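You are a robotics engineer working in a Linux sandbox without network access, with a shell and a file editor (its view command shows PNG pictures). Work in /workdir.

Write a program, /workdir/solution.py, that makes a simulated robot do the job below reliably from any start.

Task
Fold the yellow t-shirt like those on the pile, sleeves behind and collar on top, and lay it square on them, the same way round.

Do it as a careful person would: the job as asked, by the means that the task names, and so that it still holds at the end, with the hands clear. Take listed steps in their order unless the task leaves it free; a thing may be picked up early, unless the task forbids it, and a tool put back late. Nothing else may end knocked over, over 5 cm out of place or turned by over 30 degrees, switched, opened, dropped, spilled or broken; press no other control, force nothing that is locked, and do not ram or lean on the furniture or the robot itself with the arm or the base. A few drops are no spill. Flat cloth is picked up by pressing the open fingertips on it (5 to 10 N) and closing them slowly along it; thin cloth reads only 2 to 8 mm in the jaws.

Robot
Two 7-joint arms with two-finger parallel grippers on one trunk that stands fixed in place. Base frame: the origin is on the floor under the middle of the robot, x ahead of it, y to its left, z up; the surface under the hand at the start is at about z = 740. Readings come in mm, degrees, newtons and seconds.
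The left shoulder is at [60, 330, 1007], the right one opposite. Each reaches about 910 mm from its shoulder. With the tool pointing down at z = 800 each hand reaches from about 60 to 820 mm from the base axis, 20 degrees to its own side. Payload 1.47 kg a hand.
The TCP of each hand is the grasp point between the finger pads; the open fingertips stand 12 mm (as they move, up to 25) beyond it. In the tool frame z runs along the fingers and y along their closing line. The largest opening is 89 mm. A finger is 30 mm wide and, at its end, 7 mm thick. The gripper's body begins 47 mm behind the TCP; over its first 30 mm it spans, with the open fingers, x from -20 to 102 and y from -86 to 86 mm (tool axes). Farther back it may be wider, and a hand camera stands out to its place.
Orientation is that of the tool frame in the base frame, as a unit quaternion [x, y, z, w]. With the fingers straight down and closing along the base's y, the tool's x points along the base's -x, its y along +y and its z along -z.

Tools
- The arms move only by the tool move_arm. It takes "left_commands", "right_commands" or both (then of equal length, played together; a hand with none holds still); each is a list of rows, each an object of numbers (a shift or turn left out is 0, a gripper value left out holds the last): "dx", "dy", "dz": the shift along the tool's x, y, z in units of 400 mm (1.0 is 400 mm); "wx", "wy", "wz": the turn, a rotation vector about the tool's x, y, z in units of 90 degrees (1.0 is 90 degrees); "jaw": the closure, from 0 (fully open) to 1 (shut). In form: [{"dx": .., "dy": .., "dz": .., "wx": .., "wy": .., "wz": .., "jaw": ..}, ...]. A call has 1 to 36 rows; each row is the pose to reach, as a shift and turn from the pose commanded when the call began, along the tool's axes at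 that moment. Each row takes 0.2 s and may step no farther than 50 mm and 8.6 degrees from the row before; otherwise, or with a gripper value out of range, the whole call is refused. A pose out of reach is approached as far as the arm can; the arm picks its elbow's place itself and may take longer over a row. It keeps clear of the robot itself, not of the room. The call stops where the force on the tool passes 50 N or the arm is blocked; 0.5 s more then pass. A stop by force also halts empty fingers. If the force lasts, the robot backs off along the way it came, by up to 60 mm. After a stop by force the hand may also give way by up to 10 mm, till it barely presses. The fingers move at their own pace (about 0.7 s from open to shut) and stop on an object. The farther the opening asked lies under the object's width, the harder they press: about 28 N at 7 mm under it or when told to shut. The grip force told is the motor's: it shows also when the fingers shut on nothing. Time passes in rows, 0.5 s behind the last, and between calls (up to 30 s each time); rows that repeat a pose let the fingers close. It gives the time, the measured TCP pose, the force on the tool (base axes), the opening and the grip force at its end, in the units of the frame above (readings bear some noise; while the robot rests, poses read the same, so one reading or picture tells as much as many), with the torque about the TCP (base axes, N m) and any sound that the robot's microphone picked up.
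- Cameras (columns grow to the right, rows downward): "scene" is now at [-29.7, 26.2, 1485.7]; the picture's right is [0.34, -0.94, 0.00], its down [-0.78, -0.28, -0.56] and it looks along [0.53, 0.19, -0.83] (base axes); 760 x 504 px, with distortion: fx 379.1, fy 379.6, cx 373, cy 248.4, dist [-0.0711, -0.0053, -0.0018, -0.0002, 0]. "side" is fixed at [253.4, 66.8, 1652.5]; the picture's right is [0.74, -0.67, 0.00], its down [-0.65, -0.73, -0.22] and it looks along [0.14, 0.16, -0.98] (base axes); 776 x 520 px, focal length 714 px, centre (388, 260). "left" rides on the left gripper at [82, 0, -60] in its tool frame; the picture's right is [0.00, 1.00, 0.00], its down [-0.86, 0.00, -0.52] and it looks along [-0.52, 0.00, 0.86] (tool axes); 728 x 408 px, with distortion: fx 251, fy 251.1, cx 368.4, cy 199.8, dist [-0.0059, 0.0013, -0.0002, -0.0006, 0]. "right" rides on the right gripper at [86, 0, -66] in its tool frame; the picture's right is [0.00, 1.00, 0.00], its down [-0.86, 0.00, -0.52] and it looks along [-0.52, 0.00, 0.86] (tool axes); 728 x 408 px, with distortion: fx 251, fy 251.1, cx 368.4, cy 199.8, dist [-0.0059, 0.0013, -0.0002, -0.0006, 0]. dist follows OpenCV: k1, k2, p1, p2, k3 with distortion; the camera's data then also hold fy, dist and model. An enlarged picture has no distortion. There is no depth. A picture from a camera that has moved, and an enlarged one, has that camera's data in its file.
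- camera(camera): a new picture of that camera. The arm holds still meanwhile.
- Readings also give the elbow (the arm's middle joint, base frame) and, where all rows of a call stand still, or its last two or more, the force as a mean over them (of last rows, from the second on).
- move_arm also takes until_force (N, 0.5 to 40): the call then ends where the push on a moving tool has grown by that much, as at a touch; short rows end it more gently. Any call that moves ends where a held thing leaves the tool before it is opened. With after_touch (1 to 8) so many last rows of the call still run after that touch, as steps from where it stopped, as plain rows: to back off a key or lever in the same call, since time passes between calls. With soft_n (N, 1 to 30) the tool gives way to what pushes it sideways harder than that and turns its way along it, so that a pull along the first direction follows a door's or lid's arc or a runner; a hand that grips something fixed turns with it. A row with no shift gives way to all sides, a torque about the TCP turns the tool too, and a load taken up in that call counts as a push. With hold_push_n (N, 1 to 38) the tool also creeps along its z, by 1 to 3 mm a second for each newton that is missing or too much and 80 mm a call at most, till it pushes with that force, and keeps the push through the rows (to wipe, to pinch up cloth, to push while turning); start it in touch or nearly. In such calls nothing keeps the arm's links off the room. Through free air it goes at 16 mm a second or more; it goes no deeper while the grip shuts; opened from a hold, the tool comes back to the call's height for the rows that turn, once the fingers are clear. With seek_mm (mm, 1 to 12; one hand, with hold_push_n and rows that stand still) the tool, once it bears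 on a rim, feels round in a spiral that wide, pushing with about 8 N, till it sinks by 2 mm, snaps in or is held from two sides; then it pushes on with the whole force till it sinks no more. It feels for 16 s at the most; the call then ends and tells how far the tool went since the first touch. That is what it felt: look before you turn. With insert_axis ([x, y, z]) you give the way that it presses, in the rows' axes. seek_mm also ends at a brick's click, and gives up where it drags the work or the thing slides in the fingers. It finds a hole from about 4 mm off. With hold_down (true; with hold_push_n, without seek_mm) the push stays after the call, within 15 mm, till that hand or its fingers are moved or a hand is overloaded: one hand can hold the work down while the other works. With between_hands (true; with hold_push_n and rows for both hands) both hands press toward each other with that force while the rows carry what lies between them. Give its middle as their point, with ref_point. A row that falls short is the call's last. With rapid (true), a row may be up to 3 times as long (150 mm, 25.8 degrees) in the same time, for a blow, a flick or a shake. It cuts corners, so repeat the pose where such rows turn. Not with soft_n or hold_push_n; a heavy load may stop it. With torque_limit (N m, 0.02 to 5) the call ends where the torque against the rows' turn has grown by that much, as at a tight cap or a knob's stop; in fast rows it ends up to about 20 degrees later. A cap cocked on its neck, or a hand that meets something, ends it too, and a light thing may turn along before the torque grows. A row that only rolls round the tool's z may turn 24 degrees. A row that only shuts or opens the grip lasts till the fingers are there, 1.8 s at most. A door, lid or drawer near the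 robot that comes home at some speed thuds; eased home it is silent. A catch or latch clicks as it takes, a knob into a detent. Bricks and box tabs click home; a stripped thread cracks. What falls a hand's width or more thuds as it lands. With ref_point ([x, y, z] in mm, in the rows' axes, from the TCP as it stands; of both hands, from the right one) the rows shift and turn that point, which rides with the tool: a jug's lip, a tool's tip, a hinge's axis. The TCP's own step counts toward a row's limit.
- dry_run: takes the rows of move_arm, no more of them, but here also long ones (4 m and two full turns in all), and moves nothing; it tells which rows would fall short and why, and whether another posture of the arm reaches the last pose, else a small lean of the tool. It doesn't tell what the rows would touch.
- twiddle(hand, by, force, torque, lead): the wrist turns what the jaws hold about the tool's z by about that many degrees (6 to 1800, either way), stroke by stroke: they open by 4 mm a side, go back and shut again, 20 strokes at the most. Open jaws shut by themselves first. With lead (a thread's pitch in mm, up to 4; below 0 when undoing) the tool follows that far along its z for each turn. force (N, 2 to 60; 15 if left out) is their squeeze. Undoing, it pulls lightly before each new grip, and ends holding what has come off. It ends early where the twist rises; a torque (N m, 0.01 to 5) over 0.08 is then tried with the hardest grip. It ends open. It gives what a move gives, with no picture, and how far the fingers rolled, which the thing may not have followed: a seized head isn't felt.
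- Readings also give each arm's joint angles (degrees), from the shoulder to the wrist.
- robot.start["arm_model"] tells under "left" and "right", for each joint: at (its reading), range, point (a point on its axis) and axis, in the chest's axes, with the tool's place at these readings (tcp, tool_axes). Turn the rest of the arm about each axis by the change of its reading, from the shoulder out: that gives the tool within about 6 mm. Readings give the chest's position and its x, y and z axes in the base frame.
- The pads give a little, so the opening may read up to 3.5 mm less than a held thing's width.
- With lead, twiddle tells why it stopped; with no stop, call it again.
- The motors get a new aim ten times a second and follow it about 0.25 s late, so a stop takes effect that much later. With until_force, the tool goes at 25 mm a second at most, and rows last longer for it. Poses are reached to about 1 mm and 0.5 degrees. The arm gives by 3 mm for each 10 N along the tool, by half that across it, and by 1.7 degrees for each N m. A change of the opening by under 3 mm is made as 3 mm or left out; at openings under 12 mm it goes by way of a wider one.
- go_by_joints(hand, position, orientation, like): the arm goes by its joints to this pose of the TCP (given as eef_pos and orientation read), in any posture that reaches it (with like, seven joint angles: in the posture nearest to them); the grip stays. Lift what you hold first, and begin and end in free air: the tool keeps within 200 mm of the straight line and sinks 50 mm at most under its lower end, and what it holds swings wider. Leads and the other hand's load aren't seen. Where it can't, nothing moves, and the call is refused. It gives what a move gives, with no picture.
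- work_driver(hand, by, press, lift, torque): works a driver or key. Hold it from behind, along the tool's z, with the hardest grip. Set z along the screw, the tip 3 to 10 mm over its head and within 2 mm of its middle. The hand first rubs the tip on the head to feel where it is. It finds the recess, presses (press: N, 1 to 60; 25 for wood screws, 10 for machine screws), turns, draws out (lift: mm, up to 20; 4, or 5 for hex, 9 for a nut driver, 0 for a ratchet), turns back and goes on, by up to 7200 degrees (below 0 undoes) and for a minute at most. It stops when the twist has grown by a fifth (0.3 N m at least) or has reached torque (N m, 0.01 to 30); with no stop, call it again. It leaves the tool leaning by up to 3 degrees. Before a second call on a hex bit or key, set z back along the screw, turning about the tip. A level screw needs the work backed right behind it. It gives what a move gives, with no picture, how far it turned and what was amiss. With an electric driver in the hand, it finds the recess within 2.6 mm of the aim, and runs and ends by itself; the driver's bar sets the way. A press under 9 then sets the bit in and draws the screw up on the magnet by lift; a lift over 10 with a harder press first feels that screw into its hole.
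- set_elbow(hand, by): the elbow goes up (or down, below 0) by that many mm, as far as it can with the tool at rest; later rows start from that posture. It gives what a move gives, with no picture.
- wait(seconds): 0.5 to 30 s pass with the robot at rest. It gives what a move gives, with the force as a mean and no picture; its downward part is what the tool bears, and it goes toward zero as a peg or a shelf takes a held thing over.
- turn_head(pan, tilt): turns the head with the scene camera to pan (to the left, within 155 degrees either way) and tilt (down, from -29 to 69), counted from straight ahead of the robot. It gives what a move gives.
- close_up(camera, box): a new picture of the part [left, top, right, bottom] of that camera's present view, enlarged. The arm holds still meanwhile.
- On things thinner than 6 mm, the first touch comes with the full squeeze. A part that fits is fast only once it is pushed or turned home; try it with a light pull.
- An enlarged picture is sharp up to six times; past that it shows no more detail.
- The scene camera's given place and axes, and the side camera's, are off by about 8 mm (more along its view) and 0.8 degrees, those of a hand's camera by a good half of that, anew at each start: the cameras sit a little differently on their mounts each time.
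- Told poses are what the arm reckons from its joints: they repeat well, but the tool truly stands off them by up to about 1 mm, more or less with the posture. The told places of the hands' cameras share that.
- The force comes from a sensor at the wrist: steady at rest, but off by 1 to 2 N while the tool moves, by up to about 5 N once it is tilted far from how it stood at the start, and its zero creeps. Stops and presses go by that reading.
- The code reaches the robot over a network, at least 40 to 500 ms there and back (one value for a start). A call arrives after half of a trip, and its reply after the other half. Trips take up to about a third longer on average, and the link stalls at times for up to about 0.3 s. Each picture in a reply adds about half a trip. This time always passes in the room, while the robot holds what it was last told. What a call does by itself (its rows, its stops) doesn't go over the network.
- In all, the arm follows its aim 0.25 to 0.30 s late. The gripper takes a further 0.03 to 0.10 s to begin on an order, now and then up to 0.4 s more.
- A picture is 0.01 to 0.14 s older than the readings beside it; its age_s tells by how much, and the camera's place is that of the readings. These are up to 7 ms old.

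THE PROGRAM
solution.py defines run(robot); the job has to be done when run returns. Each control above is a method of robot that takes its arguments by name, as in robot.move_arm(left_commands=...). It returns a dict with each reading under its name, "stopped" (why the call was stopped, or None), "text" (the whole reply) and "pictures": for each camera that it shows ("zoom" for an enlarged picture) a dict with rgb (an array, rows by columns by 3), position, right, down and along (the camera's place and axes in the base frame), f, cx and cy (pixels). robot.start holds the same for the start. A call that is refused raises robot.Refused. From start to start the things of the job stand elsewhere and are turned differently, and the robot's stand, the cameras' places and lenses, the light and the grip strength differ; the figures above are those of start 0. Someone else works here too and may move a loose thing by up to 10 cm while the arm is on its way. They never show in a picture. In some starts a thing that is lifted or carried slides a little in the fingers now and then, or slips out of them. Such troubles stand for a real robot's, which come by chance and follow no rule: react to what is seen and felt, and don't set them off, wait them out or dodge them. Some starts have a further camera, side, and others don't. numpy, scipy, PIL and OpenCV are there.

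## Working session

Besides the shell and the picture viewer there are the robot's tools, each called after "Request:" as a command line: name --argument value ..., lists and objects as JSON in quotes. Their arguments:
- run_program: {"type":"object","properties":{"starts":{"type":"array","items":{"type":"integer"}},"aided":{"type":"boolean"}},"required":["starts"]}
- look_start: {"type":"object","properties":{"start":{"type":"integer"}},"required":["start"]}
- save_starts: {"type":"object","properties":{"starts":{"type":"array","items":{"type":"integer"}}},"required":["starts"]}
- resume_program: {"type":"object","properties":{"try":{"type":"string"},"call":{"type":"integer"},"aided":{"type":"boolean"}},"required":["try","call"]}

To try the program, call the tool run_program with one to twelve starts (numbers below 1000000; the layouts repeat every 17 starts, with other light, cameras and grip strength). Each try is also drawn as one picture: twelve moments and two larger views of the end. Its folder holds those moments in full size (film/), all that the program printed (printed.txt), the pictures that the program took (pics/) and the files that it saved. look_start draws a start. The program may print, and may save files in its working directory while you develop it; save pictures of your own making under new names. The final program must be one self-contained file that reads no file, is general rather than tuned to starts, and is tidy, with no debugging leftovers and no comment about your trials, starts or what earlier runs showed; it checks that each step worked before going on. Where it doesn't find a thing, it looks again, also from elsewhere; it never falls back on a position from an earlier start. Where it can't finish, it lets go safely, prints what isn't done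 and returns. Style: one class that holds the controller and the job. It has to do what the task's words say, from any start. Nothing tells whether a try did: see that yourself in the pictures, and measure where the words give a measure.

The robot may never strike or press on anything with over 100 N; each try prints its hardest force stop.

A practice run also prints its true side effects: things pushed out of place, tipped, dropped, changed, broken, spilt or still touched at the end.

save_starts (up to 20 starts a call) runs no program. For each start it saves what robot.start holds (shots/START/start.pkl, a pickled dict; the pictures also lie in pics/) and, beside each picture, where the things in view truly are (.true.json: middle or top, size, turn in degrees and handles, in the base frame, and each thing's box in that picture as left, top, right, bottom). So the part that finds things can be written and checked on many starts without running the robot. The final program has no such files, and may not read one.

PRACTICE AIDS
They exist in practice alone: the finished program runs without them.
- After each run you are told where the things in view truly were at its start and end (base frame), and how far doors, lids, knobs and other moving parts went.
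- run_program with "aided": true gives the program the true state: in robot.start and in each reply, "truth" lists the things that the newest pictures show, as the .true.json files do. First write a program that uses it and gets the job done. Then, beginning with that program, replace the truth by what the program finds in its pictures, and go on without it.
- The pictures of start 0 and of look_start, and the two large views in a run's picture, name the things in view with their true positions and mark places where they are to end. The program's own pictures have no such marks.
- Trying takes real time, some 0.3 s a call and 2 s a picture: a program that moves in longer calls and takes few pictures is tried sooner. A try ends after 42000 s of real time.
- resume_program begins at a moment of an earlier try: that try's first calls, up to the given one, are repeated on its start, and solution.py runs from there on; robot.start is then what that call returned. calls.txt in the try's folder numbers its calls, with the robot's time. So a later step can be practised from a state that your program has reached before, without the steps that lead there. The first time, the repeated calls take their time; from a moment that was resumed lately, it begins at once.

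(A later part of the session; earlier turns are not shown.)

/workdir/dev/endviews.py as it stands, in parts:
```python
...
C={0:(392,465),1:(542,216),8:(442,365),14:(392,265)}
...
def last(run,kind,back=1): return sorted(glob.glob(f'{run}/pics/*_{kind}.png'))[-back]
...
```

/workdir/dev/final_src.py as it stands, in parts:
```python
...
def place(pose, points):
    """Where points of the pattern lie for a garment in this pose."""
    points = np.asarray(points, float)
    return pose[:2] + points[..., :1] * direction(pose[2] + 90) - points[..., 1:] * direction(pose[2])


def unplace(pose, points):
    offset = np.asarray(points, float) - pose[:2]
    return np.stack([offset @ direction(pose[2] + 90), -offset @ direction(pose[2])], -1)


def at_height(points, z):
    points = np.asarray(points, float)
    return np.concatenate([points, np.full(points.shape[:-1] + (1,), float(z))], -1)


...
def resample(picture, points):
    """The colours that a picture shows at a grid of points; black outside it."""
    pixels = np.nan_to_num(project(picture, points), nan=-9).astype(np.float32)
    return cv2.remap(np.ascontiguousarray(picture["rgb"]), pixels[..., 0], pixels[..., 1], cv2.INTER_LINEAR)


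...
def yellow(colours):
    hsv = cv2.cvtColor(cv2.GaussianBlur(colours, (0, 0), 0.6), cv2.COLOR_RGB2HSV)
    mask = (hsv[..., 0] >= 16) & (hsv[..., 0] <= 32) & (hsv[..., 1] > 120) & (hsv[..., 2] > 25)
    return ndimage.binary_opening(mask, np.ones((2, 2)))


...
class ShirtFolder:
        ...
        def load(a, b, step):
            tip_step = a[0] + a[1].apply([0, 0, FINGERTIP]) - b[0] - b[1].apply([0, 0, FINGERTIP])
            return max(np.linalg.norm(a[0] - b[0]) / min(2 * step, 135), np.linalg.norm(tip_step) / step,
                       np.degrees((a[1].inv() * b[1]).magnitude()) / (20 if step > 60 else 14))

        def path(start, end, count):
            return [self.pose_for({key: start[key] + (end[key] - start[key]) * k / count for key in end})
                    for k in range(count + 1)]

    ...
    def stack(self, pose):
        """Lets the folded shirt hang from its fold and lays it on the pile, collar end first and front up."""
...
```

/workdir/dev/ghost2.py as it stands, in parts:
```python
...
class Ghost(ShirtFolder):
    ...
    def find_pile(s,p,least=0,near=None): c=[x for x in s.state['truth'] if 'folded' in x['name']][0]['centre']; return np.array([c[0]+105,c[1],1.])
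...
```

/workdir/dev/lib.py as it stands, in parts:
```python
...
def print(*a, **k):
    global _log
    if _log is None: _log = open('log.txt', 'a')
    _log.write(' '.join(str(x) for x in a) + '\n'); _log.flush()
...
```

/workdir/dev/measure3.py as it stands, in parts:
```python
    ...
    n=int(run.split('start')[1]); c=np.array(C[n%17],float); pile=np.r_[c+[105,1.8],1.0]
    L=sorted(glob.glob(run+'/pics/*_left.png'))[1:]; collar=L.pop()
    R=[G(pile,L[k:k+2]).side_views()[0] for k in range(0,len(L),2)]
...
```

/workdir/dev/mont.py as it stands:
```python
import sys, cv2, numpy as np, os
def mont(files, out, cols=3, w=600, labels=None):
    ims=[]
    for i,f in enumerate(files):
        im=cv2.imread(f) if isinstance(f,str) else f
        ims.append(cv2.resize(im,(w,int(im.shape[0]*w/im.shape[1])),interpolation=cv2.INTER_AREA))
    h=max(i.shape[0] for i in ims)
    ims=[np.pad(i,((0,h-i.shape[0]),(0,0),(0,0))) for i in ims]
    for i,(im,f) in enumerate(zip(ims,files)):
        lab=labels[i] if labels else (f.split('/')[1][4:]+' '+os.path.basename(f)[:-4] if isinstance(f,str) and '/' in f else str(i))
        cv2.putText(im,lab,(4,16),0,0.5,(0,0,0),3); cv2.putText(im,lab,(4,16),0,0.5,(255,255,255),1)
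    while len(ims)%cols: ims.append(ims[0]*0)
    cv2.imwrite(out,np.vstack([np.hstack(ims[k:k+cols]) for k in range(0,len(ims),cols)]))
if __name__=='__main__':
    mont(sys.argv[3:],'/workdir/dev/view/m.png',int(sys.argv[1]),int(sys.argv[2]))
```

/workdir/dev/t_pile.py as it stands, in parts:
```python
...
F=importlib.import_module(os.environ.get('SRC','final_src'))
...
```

View /workdir/dev/view/m3.png

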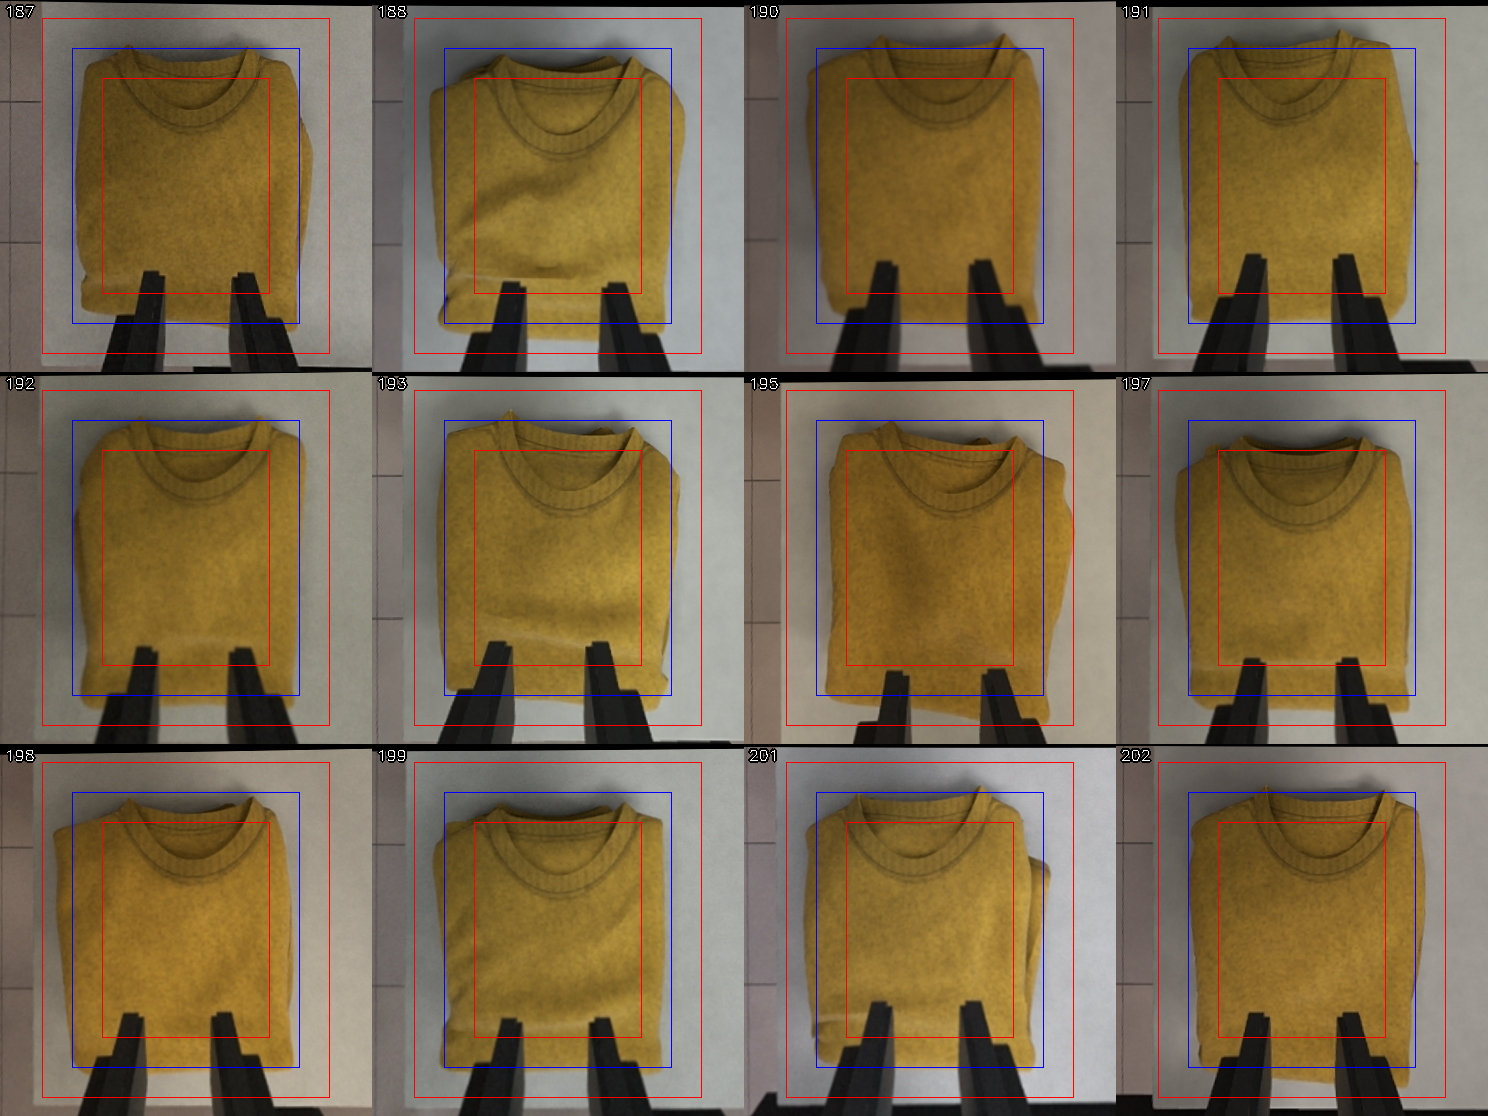

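View /workdir/dev/view/m.png

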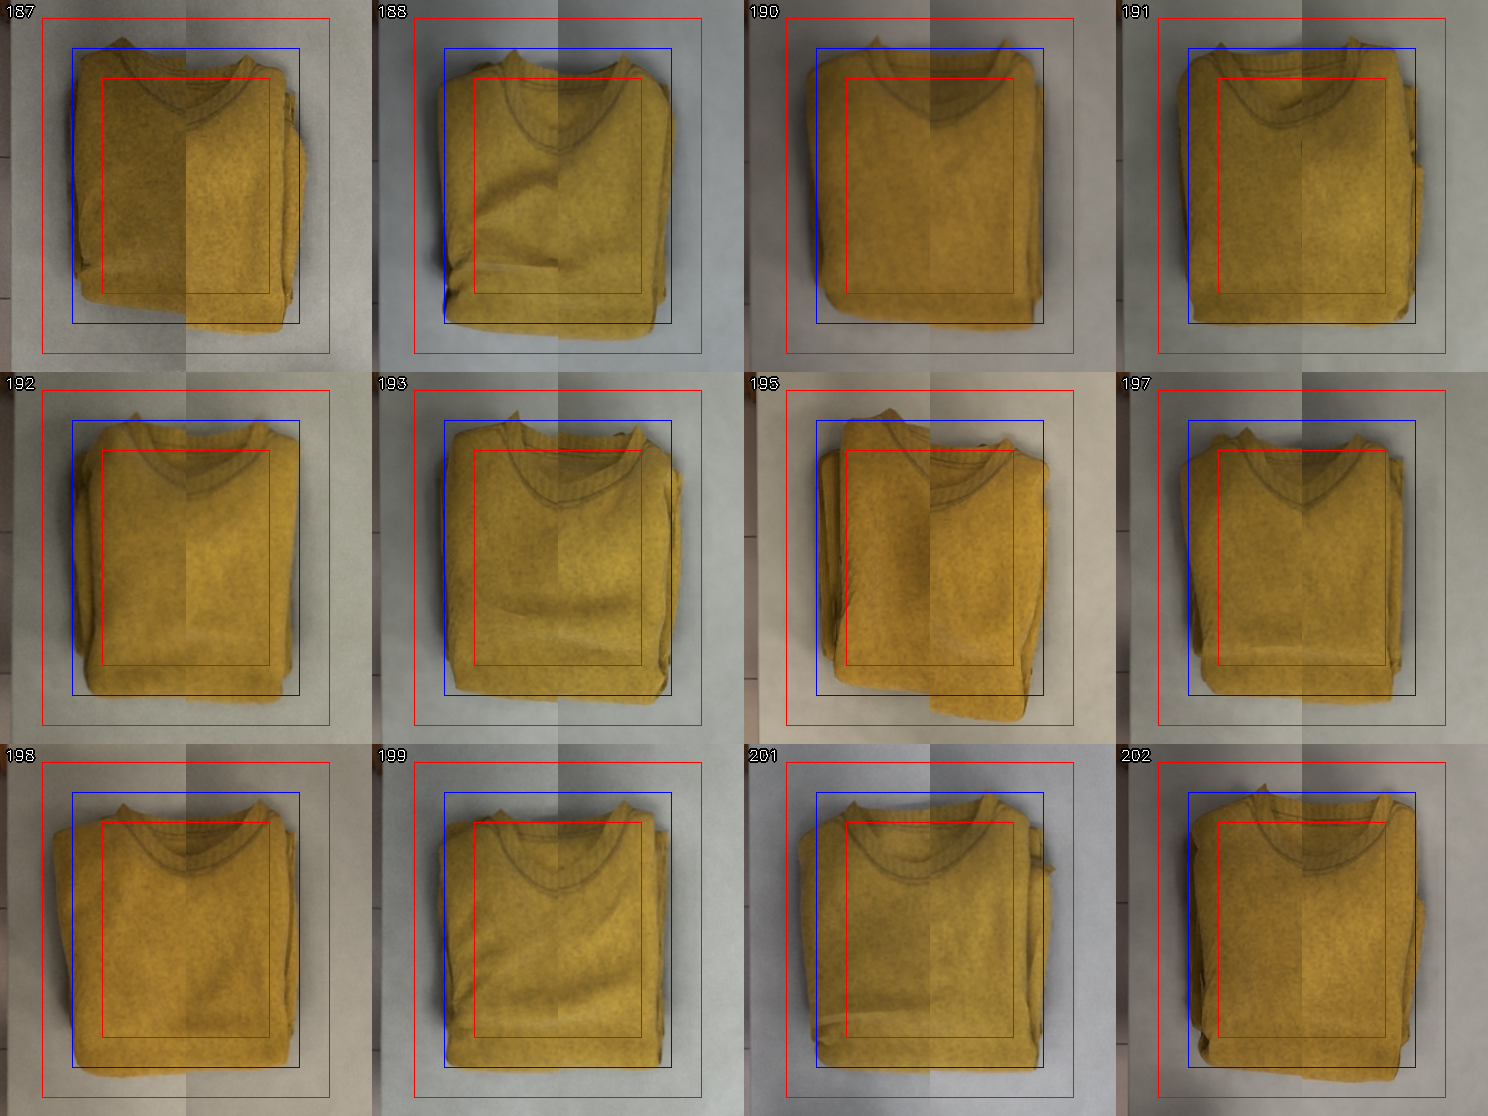

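View /workdir/dev/view/m2.png

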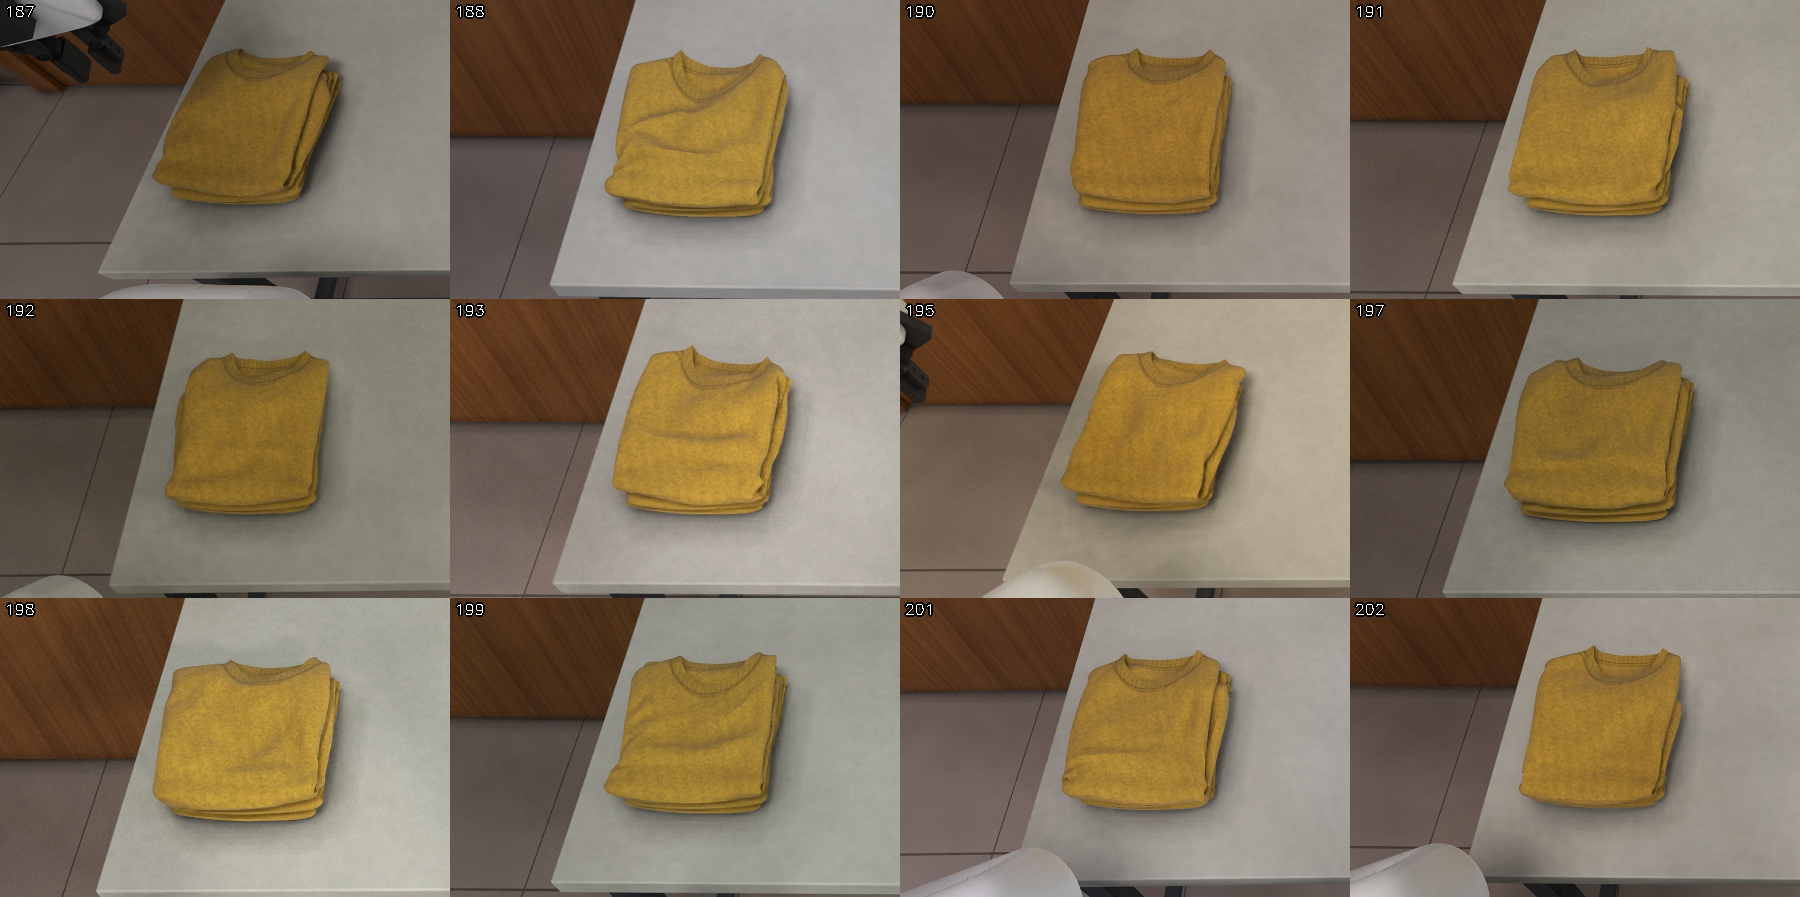

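```bash
cd /workdir && cat > dev/measure4.py <<'EOF'
"""Near edge of the laid shirt: triangulated from its outline in the wrist's collar view and its fold line in the head view."""
import sys,glob; sys.path.insert(0,'/workdir/dev')
from endviews import *
g=F.ShirtFolder.__new__(F.ShirtFolder); ims=[];ls=[]
for run in sorted(glob.glob(sys.argv[1])):
    n=int(run.split('start')[1]); c=np.array(C[n%17],float); true=np.r_[c,1.0]
    before=load(last(run,'zoom',2)); head=load(last(run,'zoom',1)); wrist=load(last(run,'left'))
    pose=g.find_pile(before,0.55); shift=np.r_[c+[-3,1.2]-F.place(pose,(0,109)),0]
    head['position']=head['position']+shift
    a,d=np.meshgrid(np.arange(-130.,131),np.arange(-150.,171),indexing='xy'); P=F.place(true,np.stack([-a,d],-1))
    im=F.resample(head,F.at_height(P,800))[...,::-1].copy(); k=2; im=cv2.resize(im,None,fx=k,fy=k,interpolation=cv2.INTER_CUBIC)
    W=F.yellow(F.resample(wrist,F.at_height(P,800))); far=d[W].min()
    for z,col in ((790,(255,0,0)),(800,(0,160,0)),(810,(0,0,255))):
        W=F.yellow(F.resample(wrist,F.at_height(P,z)))
        for x in list(range(-86,-66,4))+list(range(-16,17,4))+list(range(70,90,4)):
            r=np.nonzero(W[:,x+130])[0]
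            if len(r) and r.max()>240:
                p=F.at_height(P[r.max(),x+130],z); e=head['position']; q=e+(p-e)*(e[2]-800)/(e[2]-z); u=F.unplace(true,q[:2])
                cv2.circle(im,(int((130-u[0])*k),int((u[1]+150)*k)),2,col,-1)
        if z==800: mid=[d[:,0][np.nonzero(W[:,x+130])[0].max()] for x in range(-10,11,5)]; allr=d[W].max()
    print(n,'far %+.0f'%(-far-114.5),'| near at z=800: middle %+.0f, most %+.0f'%(np.median(mid)-114.5,allr-114.5),'| length at most %.0f'%(allr-far))
    ims.append(im[380:640]); ls.append(str(n))
mont(ims,'dev/view/m.png',3,522,ls)
EOF
python3 dev/measure4.py 'runs/031_*'
```

```text
187 far +2 | near at z=800: middle -4, most +6 | length at most 238
188 far -4 | near at z=800: middle +10, most +12 | length at most 236
190 far +10 | near at z=800: middle -2, most +2 | length at most 242
191 far +14 | near at z=800: middle -6, most -4 | length at most 239
192 far +4 | near at z=800: middle +4, most +10 | length at most 243
193 far +8 | near at z=800: middle +2, most +10 | length at most 247
195 far -0 | near at z=800: middle +10, most +28 | length at most 256
197 far -12 | near at z=800: middle +8, most +12 | length at most 229
198 far -4 | near at z=800: middle +0, most +4 | length at most 228
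199 far -8 | near at z=800: middle -2, most +4 | length at most 224
201 far +4 | near at z=800: middle -4, most +0 | length at most 233
202 far +4 | near at z=800: middle +8, most +16 | length at most 249
```

View /workdir/dev/view/m.png

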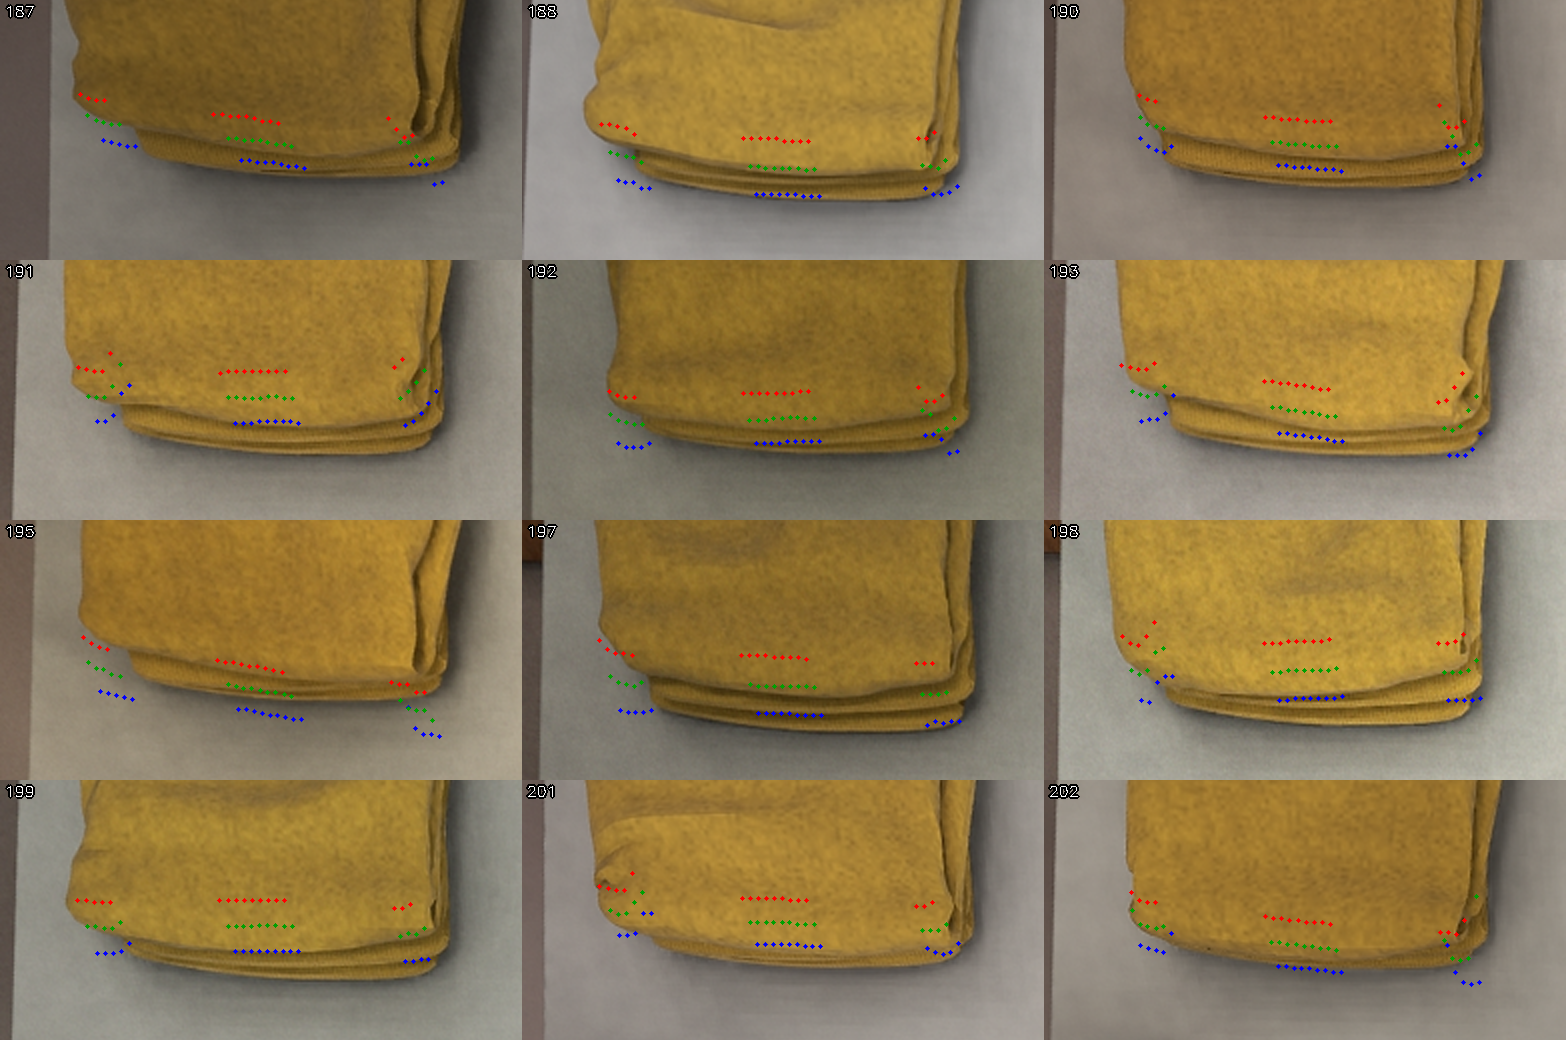

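View /workdir/runs/031_start198/film.png

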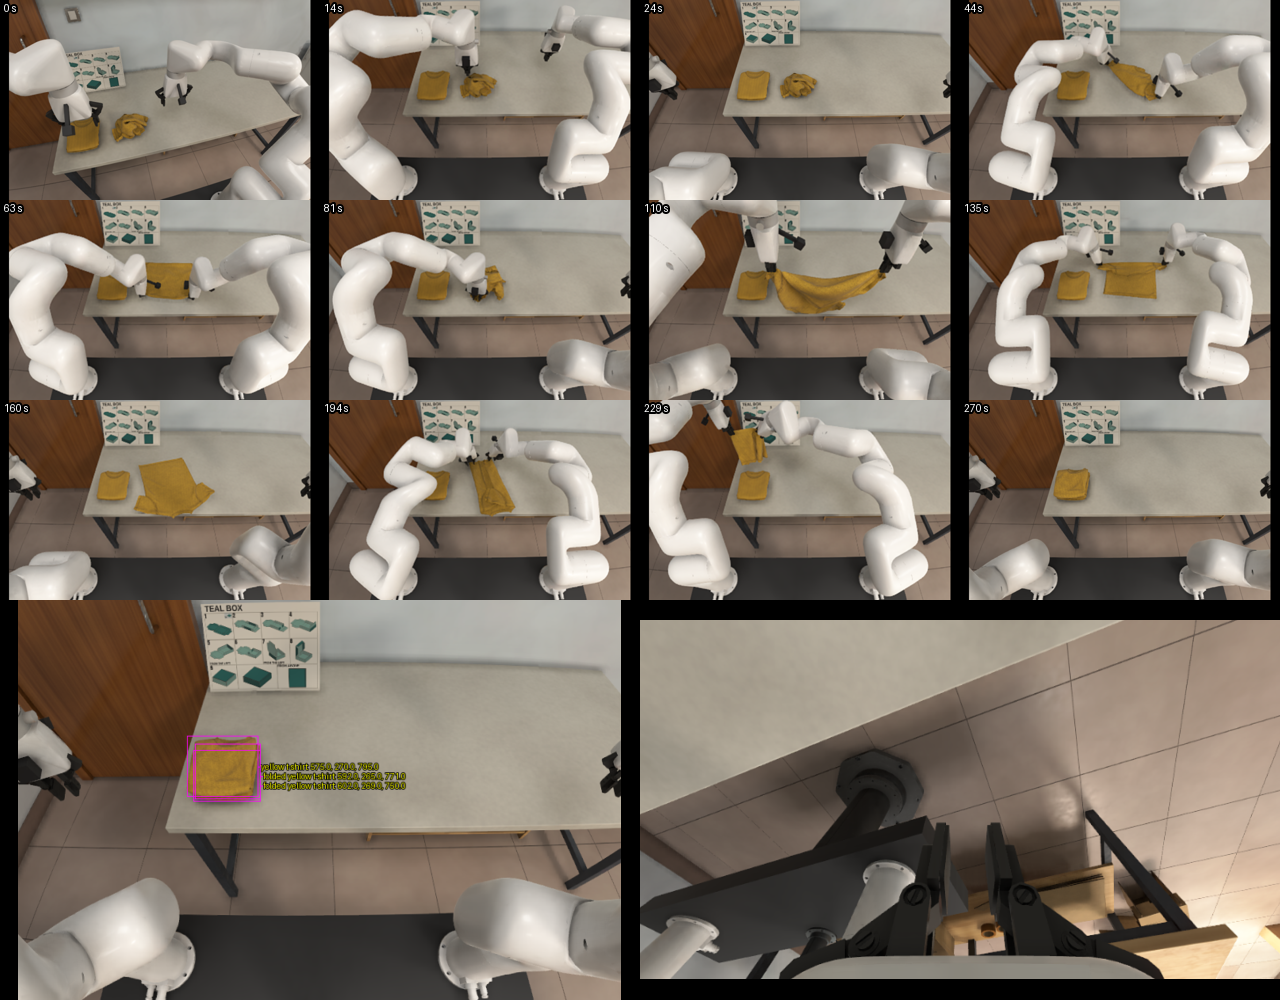

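```bash
cd /workdir && cmp solution.py dev/final_031.py && grep -n "open(\|pickle\|truth\|print(" solution.py; grep -n "#" solution.py | cut -c1-130
```

```text
1093:                print(f"At {self.state['t']:.0f} s the work broke off: {trouble}.")
1098:                print("The shirt lies folded on the pile" + "".join(f"; not done: {flaw}" for flaw in self.flaws) + ".")
1100:        print("Not done: the shirt is not folded and laid on the pile.")
22:LIGHT_GRIP = 0.6  # the least gap of jaws that hold cloth
23:FIRM_GRIP = 1.8  # the least gap of jaws that can bear the whole shirt
24:FINGERTIP = 24.6  # beyond the TCP, with the jaws nearly shut
25:WRIST = 247.0  # behind the TCP
27:LEAST_STRETCH = 185.0  # of an arm, shoulder to wrist
29:REACH = 828.0  # along the table, from under the shoulder
32:UNDERPASS_LEANS = {"left": (45, 35), "right": (15, 0)}  # where a sleeve is taken and where it is laid
39:SLEEVE_MIRROR = 109.0  # how far across lie the lines over which sleeves and hem corners are turned
45:COLLAR_ROOM = 10.0  # by which a collar's tips may stand out from the pile
48:TIME_FOR_NEATNESS = 480.0  # s; till then an untidy result is done over
49:TIME_FOR_ATTEMPTS = 750.0  # s
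311:    # ---- arms ----
462:    # ---- eyes ----
627:    # ---- handling cloth ----
706:    # ---- spreading ----
871:    # ---- folding ----
940:    # ---- stacking ----
1050:    # ---- the job ----
```

Request:
run_program --starts '[204,206,208,210,211,212,213,214,215,217,219,220]'

```text
start 204: the program ran to its end; ended at 174 s after 85 calls; force stops 0; side effects: none; picture: runs/032_start204/film.png
truly, at the start (base frame, mm): yellow t-shirt middle [432.0, 152.0, 770.0], its own corners (two of the hem, then the upper outer ends) [[400.0, 146.0, 751.0], [424.0, 136.0, 741.0], [473.0, 57.0, 741.0], [430.0, 255.0, 742.0]], the middle of its top edge [481.0, 160.0, 742.0], 22% lying open; folded yellow t-shirt middle [392.0, 465.0, 771.0], turned -89.0 degrees; folded yellow t-shirt middle [402.0, 469.0, 750.0], turned -91.0 degrees
truly, at the end (base frame, mm): yellow t-shirt middle [378.0, 470.0, 797.0], its own corners (two of the hem, then the upper outer ends) [[481.0, 501.0, 792.0], [471.0, 421.0, 799.0], [366.0, 464.0, 797.0], [369.0, 493.0, 794.0]], the middle of its top edge [496.0, 473.0, 785.0], 28% lying open; folded yellow t-shirt middle [392.0, 465.0, 771.0], turned -89.0 degrees; folded yellow t-shirt middle [402.0, 469.0, 750.0], turned -91.0 degrees
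The shirt lies folded on the pile.

start 206: the program ran to its end; ended at 172 s after 84 calls; force stops 0; side effects: none; picture: runs/032_start206/film.png
truly, at the start (base frame, mm): yellow t-shirt middle [517.0, -100.0, 770.0], its own corners (two of the hem, then the upper outer ends) [[485.0, -109.0, 751.0], [509.0, -117.0, 741.0], [564.0, -193.0, 741.0], [506.0, 2.0, 742.0]], the middle of its top edge [564.0, -89.0, 742.0], 22% lying open; folded yellow t-shirt middle [442.0, 215.0, 771.0], turned -89.0 degrees; folded yellow t-shirt middle [452.0, 220.0, 750.0], turned -91.0 degrees
truly, at the end (base frame, mm): yellow t-shirt middle [434.0, 222.0, 795.0], its own corners (two of the hem, then the upper outer ends) [[522.0, 270.0, 785.0], [514.0, 172.0, 785.0], [472.0, 279.0, 792.0], [489.0, 192.0, 799.0]], the middle of its top edge [555.0, 221.0, 783.0], 28% lying open; folded yellow t-shirt middle [442.0, 216.0, 771.0], turned -89.0 degrees; folded yellow t-shirt middle [452.0, 220.0, 750.0], turned -91.0 degrees
The shirt lies folded on the pile.

start 208: the program ran to its end; ended at 214 s after 87 calls; force stops 0; side effects: none; picture: runs/032_start208/film.png
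truly, at the start (base frame, mm): yellow t-shirt middle [602.0, -45.0, 770.0], its own corners (two of the hem, then the upper outer ends) [[569.0, -47.0, 751.0], [591.0, -60.0, 741.0], [628.0, -146.0, 741.0], [615.0, 57.0, 742.0]], the middle of its top edge [651.0, -45.0, 742.0], 22% lying open; folded yellow t-shirt middle [492.0, 266.0, 771.0], turned -89.0 degrees; folded yellow t-shirt middle [502.0, 270.0, 750.0], turned -91.0 degrees
truly, at the end (base frame, mm): yellow t-shirt middle [481.0, 263.0, 795.0], its own corners (two of the hem, then the upper outer ends) [[581.0, 301.0, 791.0], [565.0, 190.0, 790.0], [522.0, 293.0, 792.0], [518.0, 233.0, 799.0]], the middle of its top edge [600.0, 253.0, 783.0], 28% lying open; folded yellow t-shirt middle [492.0, 266.0, 771.0], turned -89.0 degrees; folded yellow t-shirt middle [502.0, 270.0, 750.0], turned -91.0 degrees
The shirt lies folded on the pile.

start 210: the program ran to its end; ended at 168 s after 86 calls; force stops 0; side effects: none; picture: runs/032_start210/film.png
truly, at the start (base frame, mm): yellow t-shirt middle [614.0, -16.0, 770.0], its own corners (two of the hem, then the upper outer ends) [[586.0, -34.0, 751.0], [612.0, -34.0, 741.0], [689.0, -87.0, 741.0], [570.0, 78.0, 742.0]], the middle of its top edge [655.0, 11.0, 742.0], 22% lying open; folded yellow t-shirt middle [492.0, 266.0, 771.0], turned -89.0 degrees; folded yellow t-shirt middle [502.0, 270.0, 750.0], turned -91.0 degrees
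truly, at the end (base frame, mm): yellow t-shirt middle [480.0, 268.0, 795.0], its own corners (two of the hem, then the upper outer ends) [[571.0, 317.0, 784.0], [570.0, 216.0, 786.0], [493.0, 317.0, 791.0], [538.0, 242.0, 803.0]], the middle of its top edge [597.0, 268.0, 783.0], 28% lying open; folded yellow t-shirt middle [492.0, 266.0, 771.0], turned -89.0 degrees; folded yellow t-shirt middle [502.0, 270.0, 750.0], turned -91.0 degrees
The shirt lies folded on the pile.

start 211: the program ran to its end; ended at 666 s after 312 calls; force stops 0; side effects: none; picture: runs/032_start211/film.png
truly, at the start (base frame, mm): yellow t-shirt middle [386.0, -69.0, 770.0], its own corners (two of the hem, then the upper outer ends) [[361.0, -91.0, 751.0], [387.0, -87.0, 741.0], [470.0, -129.0, 741.0], [329.0, 17.0, 742.0]], the middle of its top edge [423.0, -37.0, 742.0], 22% lying open; folded yellow t-shirt middle [392.0, 215.0, 771.0], turned -89.0 degrees; folded yellow t-shirt middle [402.0, 220.0, 750.0], turned -91.0 degrees
truly, at the end (base frame, mm): yellow t-shirt middle [380.0, 219.0, 797.0], its own corners (two of the hem, then the upper outer ends) [[473.0, 245.0, 786.0], [470.0, 171.0, 788.0], [382.0, 244.0, 790.0], [404.0, 248.0, 801.0]], the middle of its top edge [497.0, 224.0, 783.0], 26% lying open; folded yellow t-shirt middle [392.0, 215.0, 771.0], turned -89.0 degrees; folded yellow t-shirt middle [402.0, 220.0, 750.0], turned -91.0 degrees
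At 59 s the work broke off: the pinches at a corner missed.
At 298 s the work broke off: the collar is not in the middle on top.
At 464 s the work broke off: the hem would not come to lie straight.
The shirt lies folded on the pile.

start 212: the program ran to its end; ended at 179 s after 86 calls; force stops 0; side effects: none; picture: runs/032_start212/film.png
truly, at the start (base frame, mm): yellow t-shirt middle [533.0, 65.0, 770.0], its own corners (two of the hem, then the upper outer ends) [[502.0, 56.0, 751.0], [526.0, 48.0, 741.0], [582.0, -27.0, 741.0], [522.0, 167.0, 742.0]], the middle of its top edge [581.0, 77.0, 742.0], 22% lying open; folded yellow t-shirt middle [442.0, 365.0, 771.0], turned -89.0 degrees; folded yellow t-shirt middle [452.0, 370.0, 750.0], turned -91.0 degrees
truly, at the end (base frame, mm): yellow t-shirt middle [429.0, 365.0, 795.0], its own corners (two of the hem, then the upper outer ends) [[508.0, 421.0, 787.0], [526.0, 302.0, 791.0], [465.0, 392.0, 794.0], [483.0, 339.0, 797.0]], the middle of its top edge [547.0, 357.0, 783.0], 30% lying open; folded yellow t-shirt middle [442.0, 366.0, 771.0], turned -89.0 degrees; folded yellow t-shirt middle [452.0, 370.0, 750.0], turned -91.0 degrees
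The shirt lies folded on the pile.

start 213: the program ran to its end; ended at 208 s after 101 calls; force stops 0; side effects: none; picture: runs/032_start213/film.png
truly, at the start (base frame, mm): yellow t-shirt middle [515.0, -92.0, 770.0], its own corners (two of the hem, then the upper outer ends) [[486.0, -109.0, 751.0], [512.0, -110.0, 741.0], [584.0, -169.0, 741.0], [478.0, 4.0, 742.0]], the middle of its top edge [558.0, -69.0, 742.0], 22% lying open; folded yellow t-shirt middle [442.0, 215.0, 771.0], turned -89.0 degrees; folded yellow t-shirt middle [452.0, 220.0, 750.0], turned -91.0 degrees
truly, at the end (base frame, mm): yellow t-shirt middle [430.0, 220.0, 796.0], its own corners (two of the hem, then the upper outer ends) [[529.0, 264.0, 783.0], [520.0, 169.0, 788.0], [466.0, 265.0, 800.0], [496.0, 172.0, 806.0]], the middle of its top edge [544.0, 225.0, 783.0], 27% lying open; folded yellow t-shirt middle [442.0, 215.0, 771.0], turned -89.0 degrees; folded yellow t-shirt middle [452.0, 220.0, 750.0], turned -91.0 degrees
The shirt lies folded on the pile.

start 214: the program ran to its end; ended at 175 s after 88 calls; force stops 0; side effects: none; picture: runs/032_start214/film.png
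truly, at the start (base frame, mm): yellow t-shirt middle [599.0, -4.0, 770.0], its own corners (two of the hem, then the upper outer ends) [[571.0, -22.0, 751.0], [597.0, -22.0, 741.0], [673.0, -76.0, 741.0], [556.0, 90.0, 742.0]], the middle of its top edge [640.0, 22.0, 742.0], 22% lying open; folded yellow t-shirt middle [592.0, 266.0, 771.0], turned -89.0 degrees; folded yellow t-shirt middle [602.0, 270.0, 750.0], turned -91.0 degrees
truly, at the end (base frame, mm): yellow t-shirt middle [578.0, 269.0, 796.0], its own corners (two of the hem, then the upper outer ends) [[690.0, 316.0, 792.0], [696.0, 209.0, 793.0], [583.0, 315.0, 791.0], [632.0, 251.0, 807.0]], the middle of its top edge [683.0, 260.0, 800.0], 27% lying open; folded yellow t-shirt middle [592.0, 266.0, 771.0], turned -89.0 degrees; folded yellow t-shirt middle [602.0, 270.0, 750.0], turned -91.0 degrees
The shirt lies folded on the pile.

start 215: the program ran to its end; ended at 347 s after 151 calls; force stops 0; side effects: none; picture: runs/032_start215/film.png
truly, at the start (base frame, mm): yellow t-shirt middle [589.0, -5.0, 770.0], its own corners (two of the hem, then the upper outer ends) [[556.0, -9.0, 751.0], [579.0, -20.0, 741.0], [623.0, -103.0, 741.0], [593.0, 98.0, 742.0]], the middle of its top edge [638.0, 0.0, 742.0], 22% lying open; folded yellow t-shirt middle [592.0, 266.0, 771.0], turned -89.0 degrees; folded yellow t-shirt middle [602.0, 270.0, 750.0], turned -91.0 degrees
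truly, at the end (base frame, mm): yellow t-shirt middle [578.0, 262.0, 794.0], its own corners (two of the hem, then the upper outer ends) [[685.0, 315.0, 788.0], [680.0, 162.0, 788.0], [610.0, 293.0, 795.0], [630.0, 245.0, 800.0]], the middle of its top edge [686.0, 253.0, 783.0], 29% lying open; folded yellow t-shirt middle [592.0, 266.0, 771.0], turned -89.0 degrees; folded yellow t-shirt middle [602.0, 270.0, 750.0], turned -91.0 degrees
At 50 s the work broke off: the shirt slipped out of the fingers.
At 73 s the work broke off: the shirt did not come along.
The shirt lies folded on the pile.

start 217: the program ran to its end; ended at 196 s after 84 calls; force stops 0; side effects: none; picture: runs/032_start217/film.png
truly, at the start (base frame, mm): yellow t-shirt middle [519.0, -68.0, 770.0], its own corners (two of the hem, then the upper outer ends) [[486.0, -77.0, 751.0], [511.0, -85.0, 741.0], [564.0, -161.0, 741.0], [510.0, 34.0, 742.0]], the middle of its top edge [566.0, -58.0, 742.0], 22% lying open; folded yellow t-shirt middle [392.0, 215.0, 771.0], turned -89.0 degrees; folded yellow t-shirt middle [402.0, 220.0, 750.0], turned -91.0 degrees
truly, at the end (base frame, mm): yellow t-shirt middle [377.0, 218.0, 796.0], its own corners (two of the hem, then the upper outer ends) [[480.0, 256.0, 787.0], [480.0, 173.0, 790.0], [375.0, 250.0, 790.0], [425.0, 171.0, 800.0]], the middle of its top edge [490.0, 209.0, 784.0], 26% lying open; folded yellow t-shirt middle [392.0, 215.0, 771.0], turned -89.0 degrees; folded yellow t-shirt middle [402.0, 220.0, 750.0], turned -91.0 degrees
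The shirt lies folded on the pile.

start 219: the program ran to its end; ended at 188 s after 84 calls; force stops 0; side effects: none; picture: runs/032_start219/film.png
truly, at the start (base frame, mm): yellow t-shirt middle [499.0, -83.0, 770.0], its own corners (two of the hem, then the upper outer ends) [[470.0, -99.0, 751.0], [496.0, -101.0, 741.0], [567.0, -161.0, 741.0], [464.0, 14.0, 742.0]], the middle of its top edge [542.0, -60.0, 742.0], 22% lying open; folded yellow t-shirt middle [392.0, 215.0, 771.0], turned -89.0 degrees; folded yellow t-shirt middle [402.0, 220.0, 750.0], turned -91.0 degrees
truly, at the end (base frame, mm): yellow t-shirt middle [378.0, 219.0, 797.0], its own corners (two of the hem, then the upper outer ends) [[474.0, 255.0, 785.0], [456.0, 168.0, 783.0], [400.0, 244.0, 791.0], [366.0, 222.0, 792.0]], the middle of its top edge [498.0, 220.0, 783.0], 28% lying open; folded yellow t-shirt middle [392.0, 215.0, 771.0], turned -89.0 degrees; folded yellow t-shirt middle [402.0, 220.0, 750.0], turned -91.0 degrees
The shirt lies folded on the pile.

start 220: the program ran to its end; ended at 179 s after 83 calls; force stops 0; side effects: none; picture: runs/032_start220/film.png
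truly, at the start (base frame, mm): yellow t-shirt middle [582.0, -29.0, 770.0], its own corners (two of the hem, then the upper outer ends) [[549.0, -31.0, 751.0], [572.0, -44.0, 741.0], [610.0, -129.0, 741.0], [592.0, 73.0, 742.0]], the middle of its top edge [631.0, -27.0, 742.0], 22% lying open; folded yellow t-shirt middle [592.0, 266.0, 771.0], turned -89.0 degrees; folded yellow t-shirt middle [602.0, 270.0, 750.0], turned -91.0 degrees
truly, at the end (base frame, mm): yellow t-shirt middle [578.0, 267.0, 797.0], its own corners (two of the hem, then the upper outer ends) [[674.0, 314.0, 786.0], [652.0, 200.0, 787.0], [603.0, 325.0, 797.0], [650.0, 252.0, 798.0]], the middle of its top edge [694.0, 240.0, 783.0], 28% lying open; folded yellow t-shirt middle [592.0, 266.0, 771.0], turned -89.0 degrees; folded yellow t-shirt middle [602.0, 270.0, 750.0], turned -91.0 degrees
The shirt lies folded on the pile.
```

```bash
cd /workdir && cmp solution.py dev/final_031.py && echo same && python3 dev/measure4.py 'runs/032_*' && cp dev/view/m.png dev/view/m4.png && python3 dev/measure3.py 'runs/032_*'
```

```text
same
204 far -6 | near at z=800: middle -4, most -2 | length at most 221
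206 far +14 | near at z=800: middle -2, most -0 | length at most 242
208 far +6 | near at z=800: middle -6, most -2 | length at most 232
210 far -4 | near at z=800: middle +2, most +4 | length at most 228
211 far +0 | near at z=800: middle +2, most +6 | length at most 236
212 far -4 | near at z=800: middle -8, most -6 | length at most 220
213 far -8 | near at z=800: middle +2, most +4 | length at most 224
214 far -8 | near at z=800: middle -10, most -4 | length at most 217
215 far -0 | near at z=800: middle -4, most -0 | length at most 228
217 far -12 | near at z=800: middle -4, most -0 | length at most 217
219 far +0 | near at z=800: middle +4, most +4 | length at most 234
220 far +2 | near at z=800: middle +6, most +14 | length at most 245
204 sides over bare pile: +6 +2                                far +10 near +5  neckline 0.064 [12  2]
206 sides over bare pile: +11 -0 | +9 -0                       far +24 near +13  neckline 0.076 [ 18 -16]
208 sides over bare pile: -1 +16 | +0 +12                      far +11 near +13  neckline 0.071 [ -6 -10]
210 sides over bare pile: +7 +1                                far +10 near +10  neckline 0.080 [  4 -16]Traceback (most recent call last):
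  File "/workdir/dev/measure3.py", line 21, in <module>
    R=[G(pile,L[k:k+2]).side_views()[0] for k in range(0,len(L),2)]
       ~~~~~~~~~~~~~~~~~~~~~~~~~~~^^
  File "/workdir/dev/final_src.py", line 1001, in side_views
    points = self.overhang(self.hand_picture(90 * SIDE[side], 50), -15) * [SIDE[side], 1]
                           ~~~~~~~~~~~~~~~~~^^^^^^^^^^^^^^^^^^^^^
  File "/workdir/dev/final_src.py", line 580, in hand_picture
    return self.call("camera", camera="left")["pictures"]["left"]
           ~~~~~~~~~^^^^^^^^^^^^^^^^^^^^^^^^^
  File "/workdir/dev/measure3.py", line 8, in call
    def call(s,*a,**k): return {'pictures':{'left':s.pics.pop(0)}}
                                                   ~~~~~~~~~~^^^
IndexError: pop from empty list
```

```bash
cd /workdir && python3 - <<'EOF'
s=open('dev/measure3.py').read()
s=s.replace("[1:]; collar=L.pop()","[1:]; collars=[f for f in L if abs(load(f)['right'][1])>0.7]; collar=collars[-1]; L=[f for f in L if f not in collars]")
open('dev/measure3.py','w').write(s)
EOF
python3 dev/measure3.py 'runs/032_*'
```

```text
204 sides over bare pile: +6 +2                                far +10 near +5  neckline 0.064 [12  2]
206 sides over bare pile: +11 -0 | +9 -0                       far +24 near +13  neckline 0.076 [ 18 -16]
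208 sides over bare pile: -1 +16 | +0 +12                      far +11 near +13  neckline 0.071 [ -6 -10]
210 sides over bare pile: +7 +1                                far +10 near +10  neckline 0.080 [  4 -16]
211 sides over bare pile: +8 +11 | +8 +8 | -0 +0 | +0 -2       far +11 near +13  neckline 0.080 [ -4 -14]
212 sides over bare pile: +5 +12 | +5 +10                      far +7 near +10  neckline 0.080 [-10 -23]
213 sides over bare pile: +4 +0                                far +6 near +13  neckline 0.063 [ 2 -2]
214 sides over bare pile: +4 +2                                far +2 near +7  neckline 0.080 [-8 -4]
215 sides over bare pile: +0 +20 | +1 +14 | +1 +16 | +1 +14    far +4 near +15  neckline 0.080 [-24  -5]
217 sides over bare pile: +1 -0                                far +5 near +13  neckline 0.073 [-4  4]
219 sides over bare pile: +1 +2                                far +11 near +14  neckline 0.080 [-2 -6]
220 sides over bare pile: +3 +2                                far +10 near +19  neckline 0.079 [-28 -23]
```

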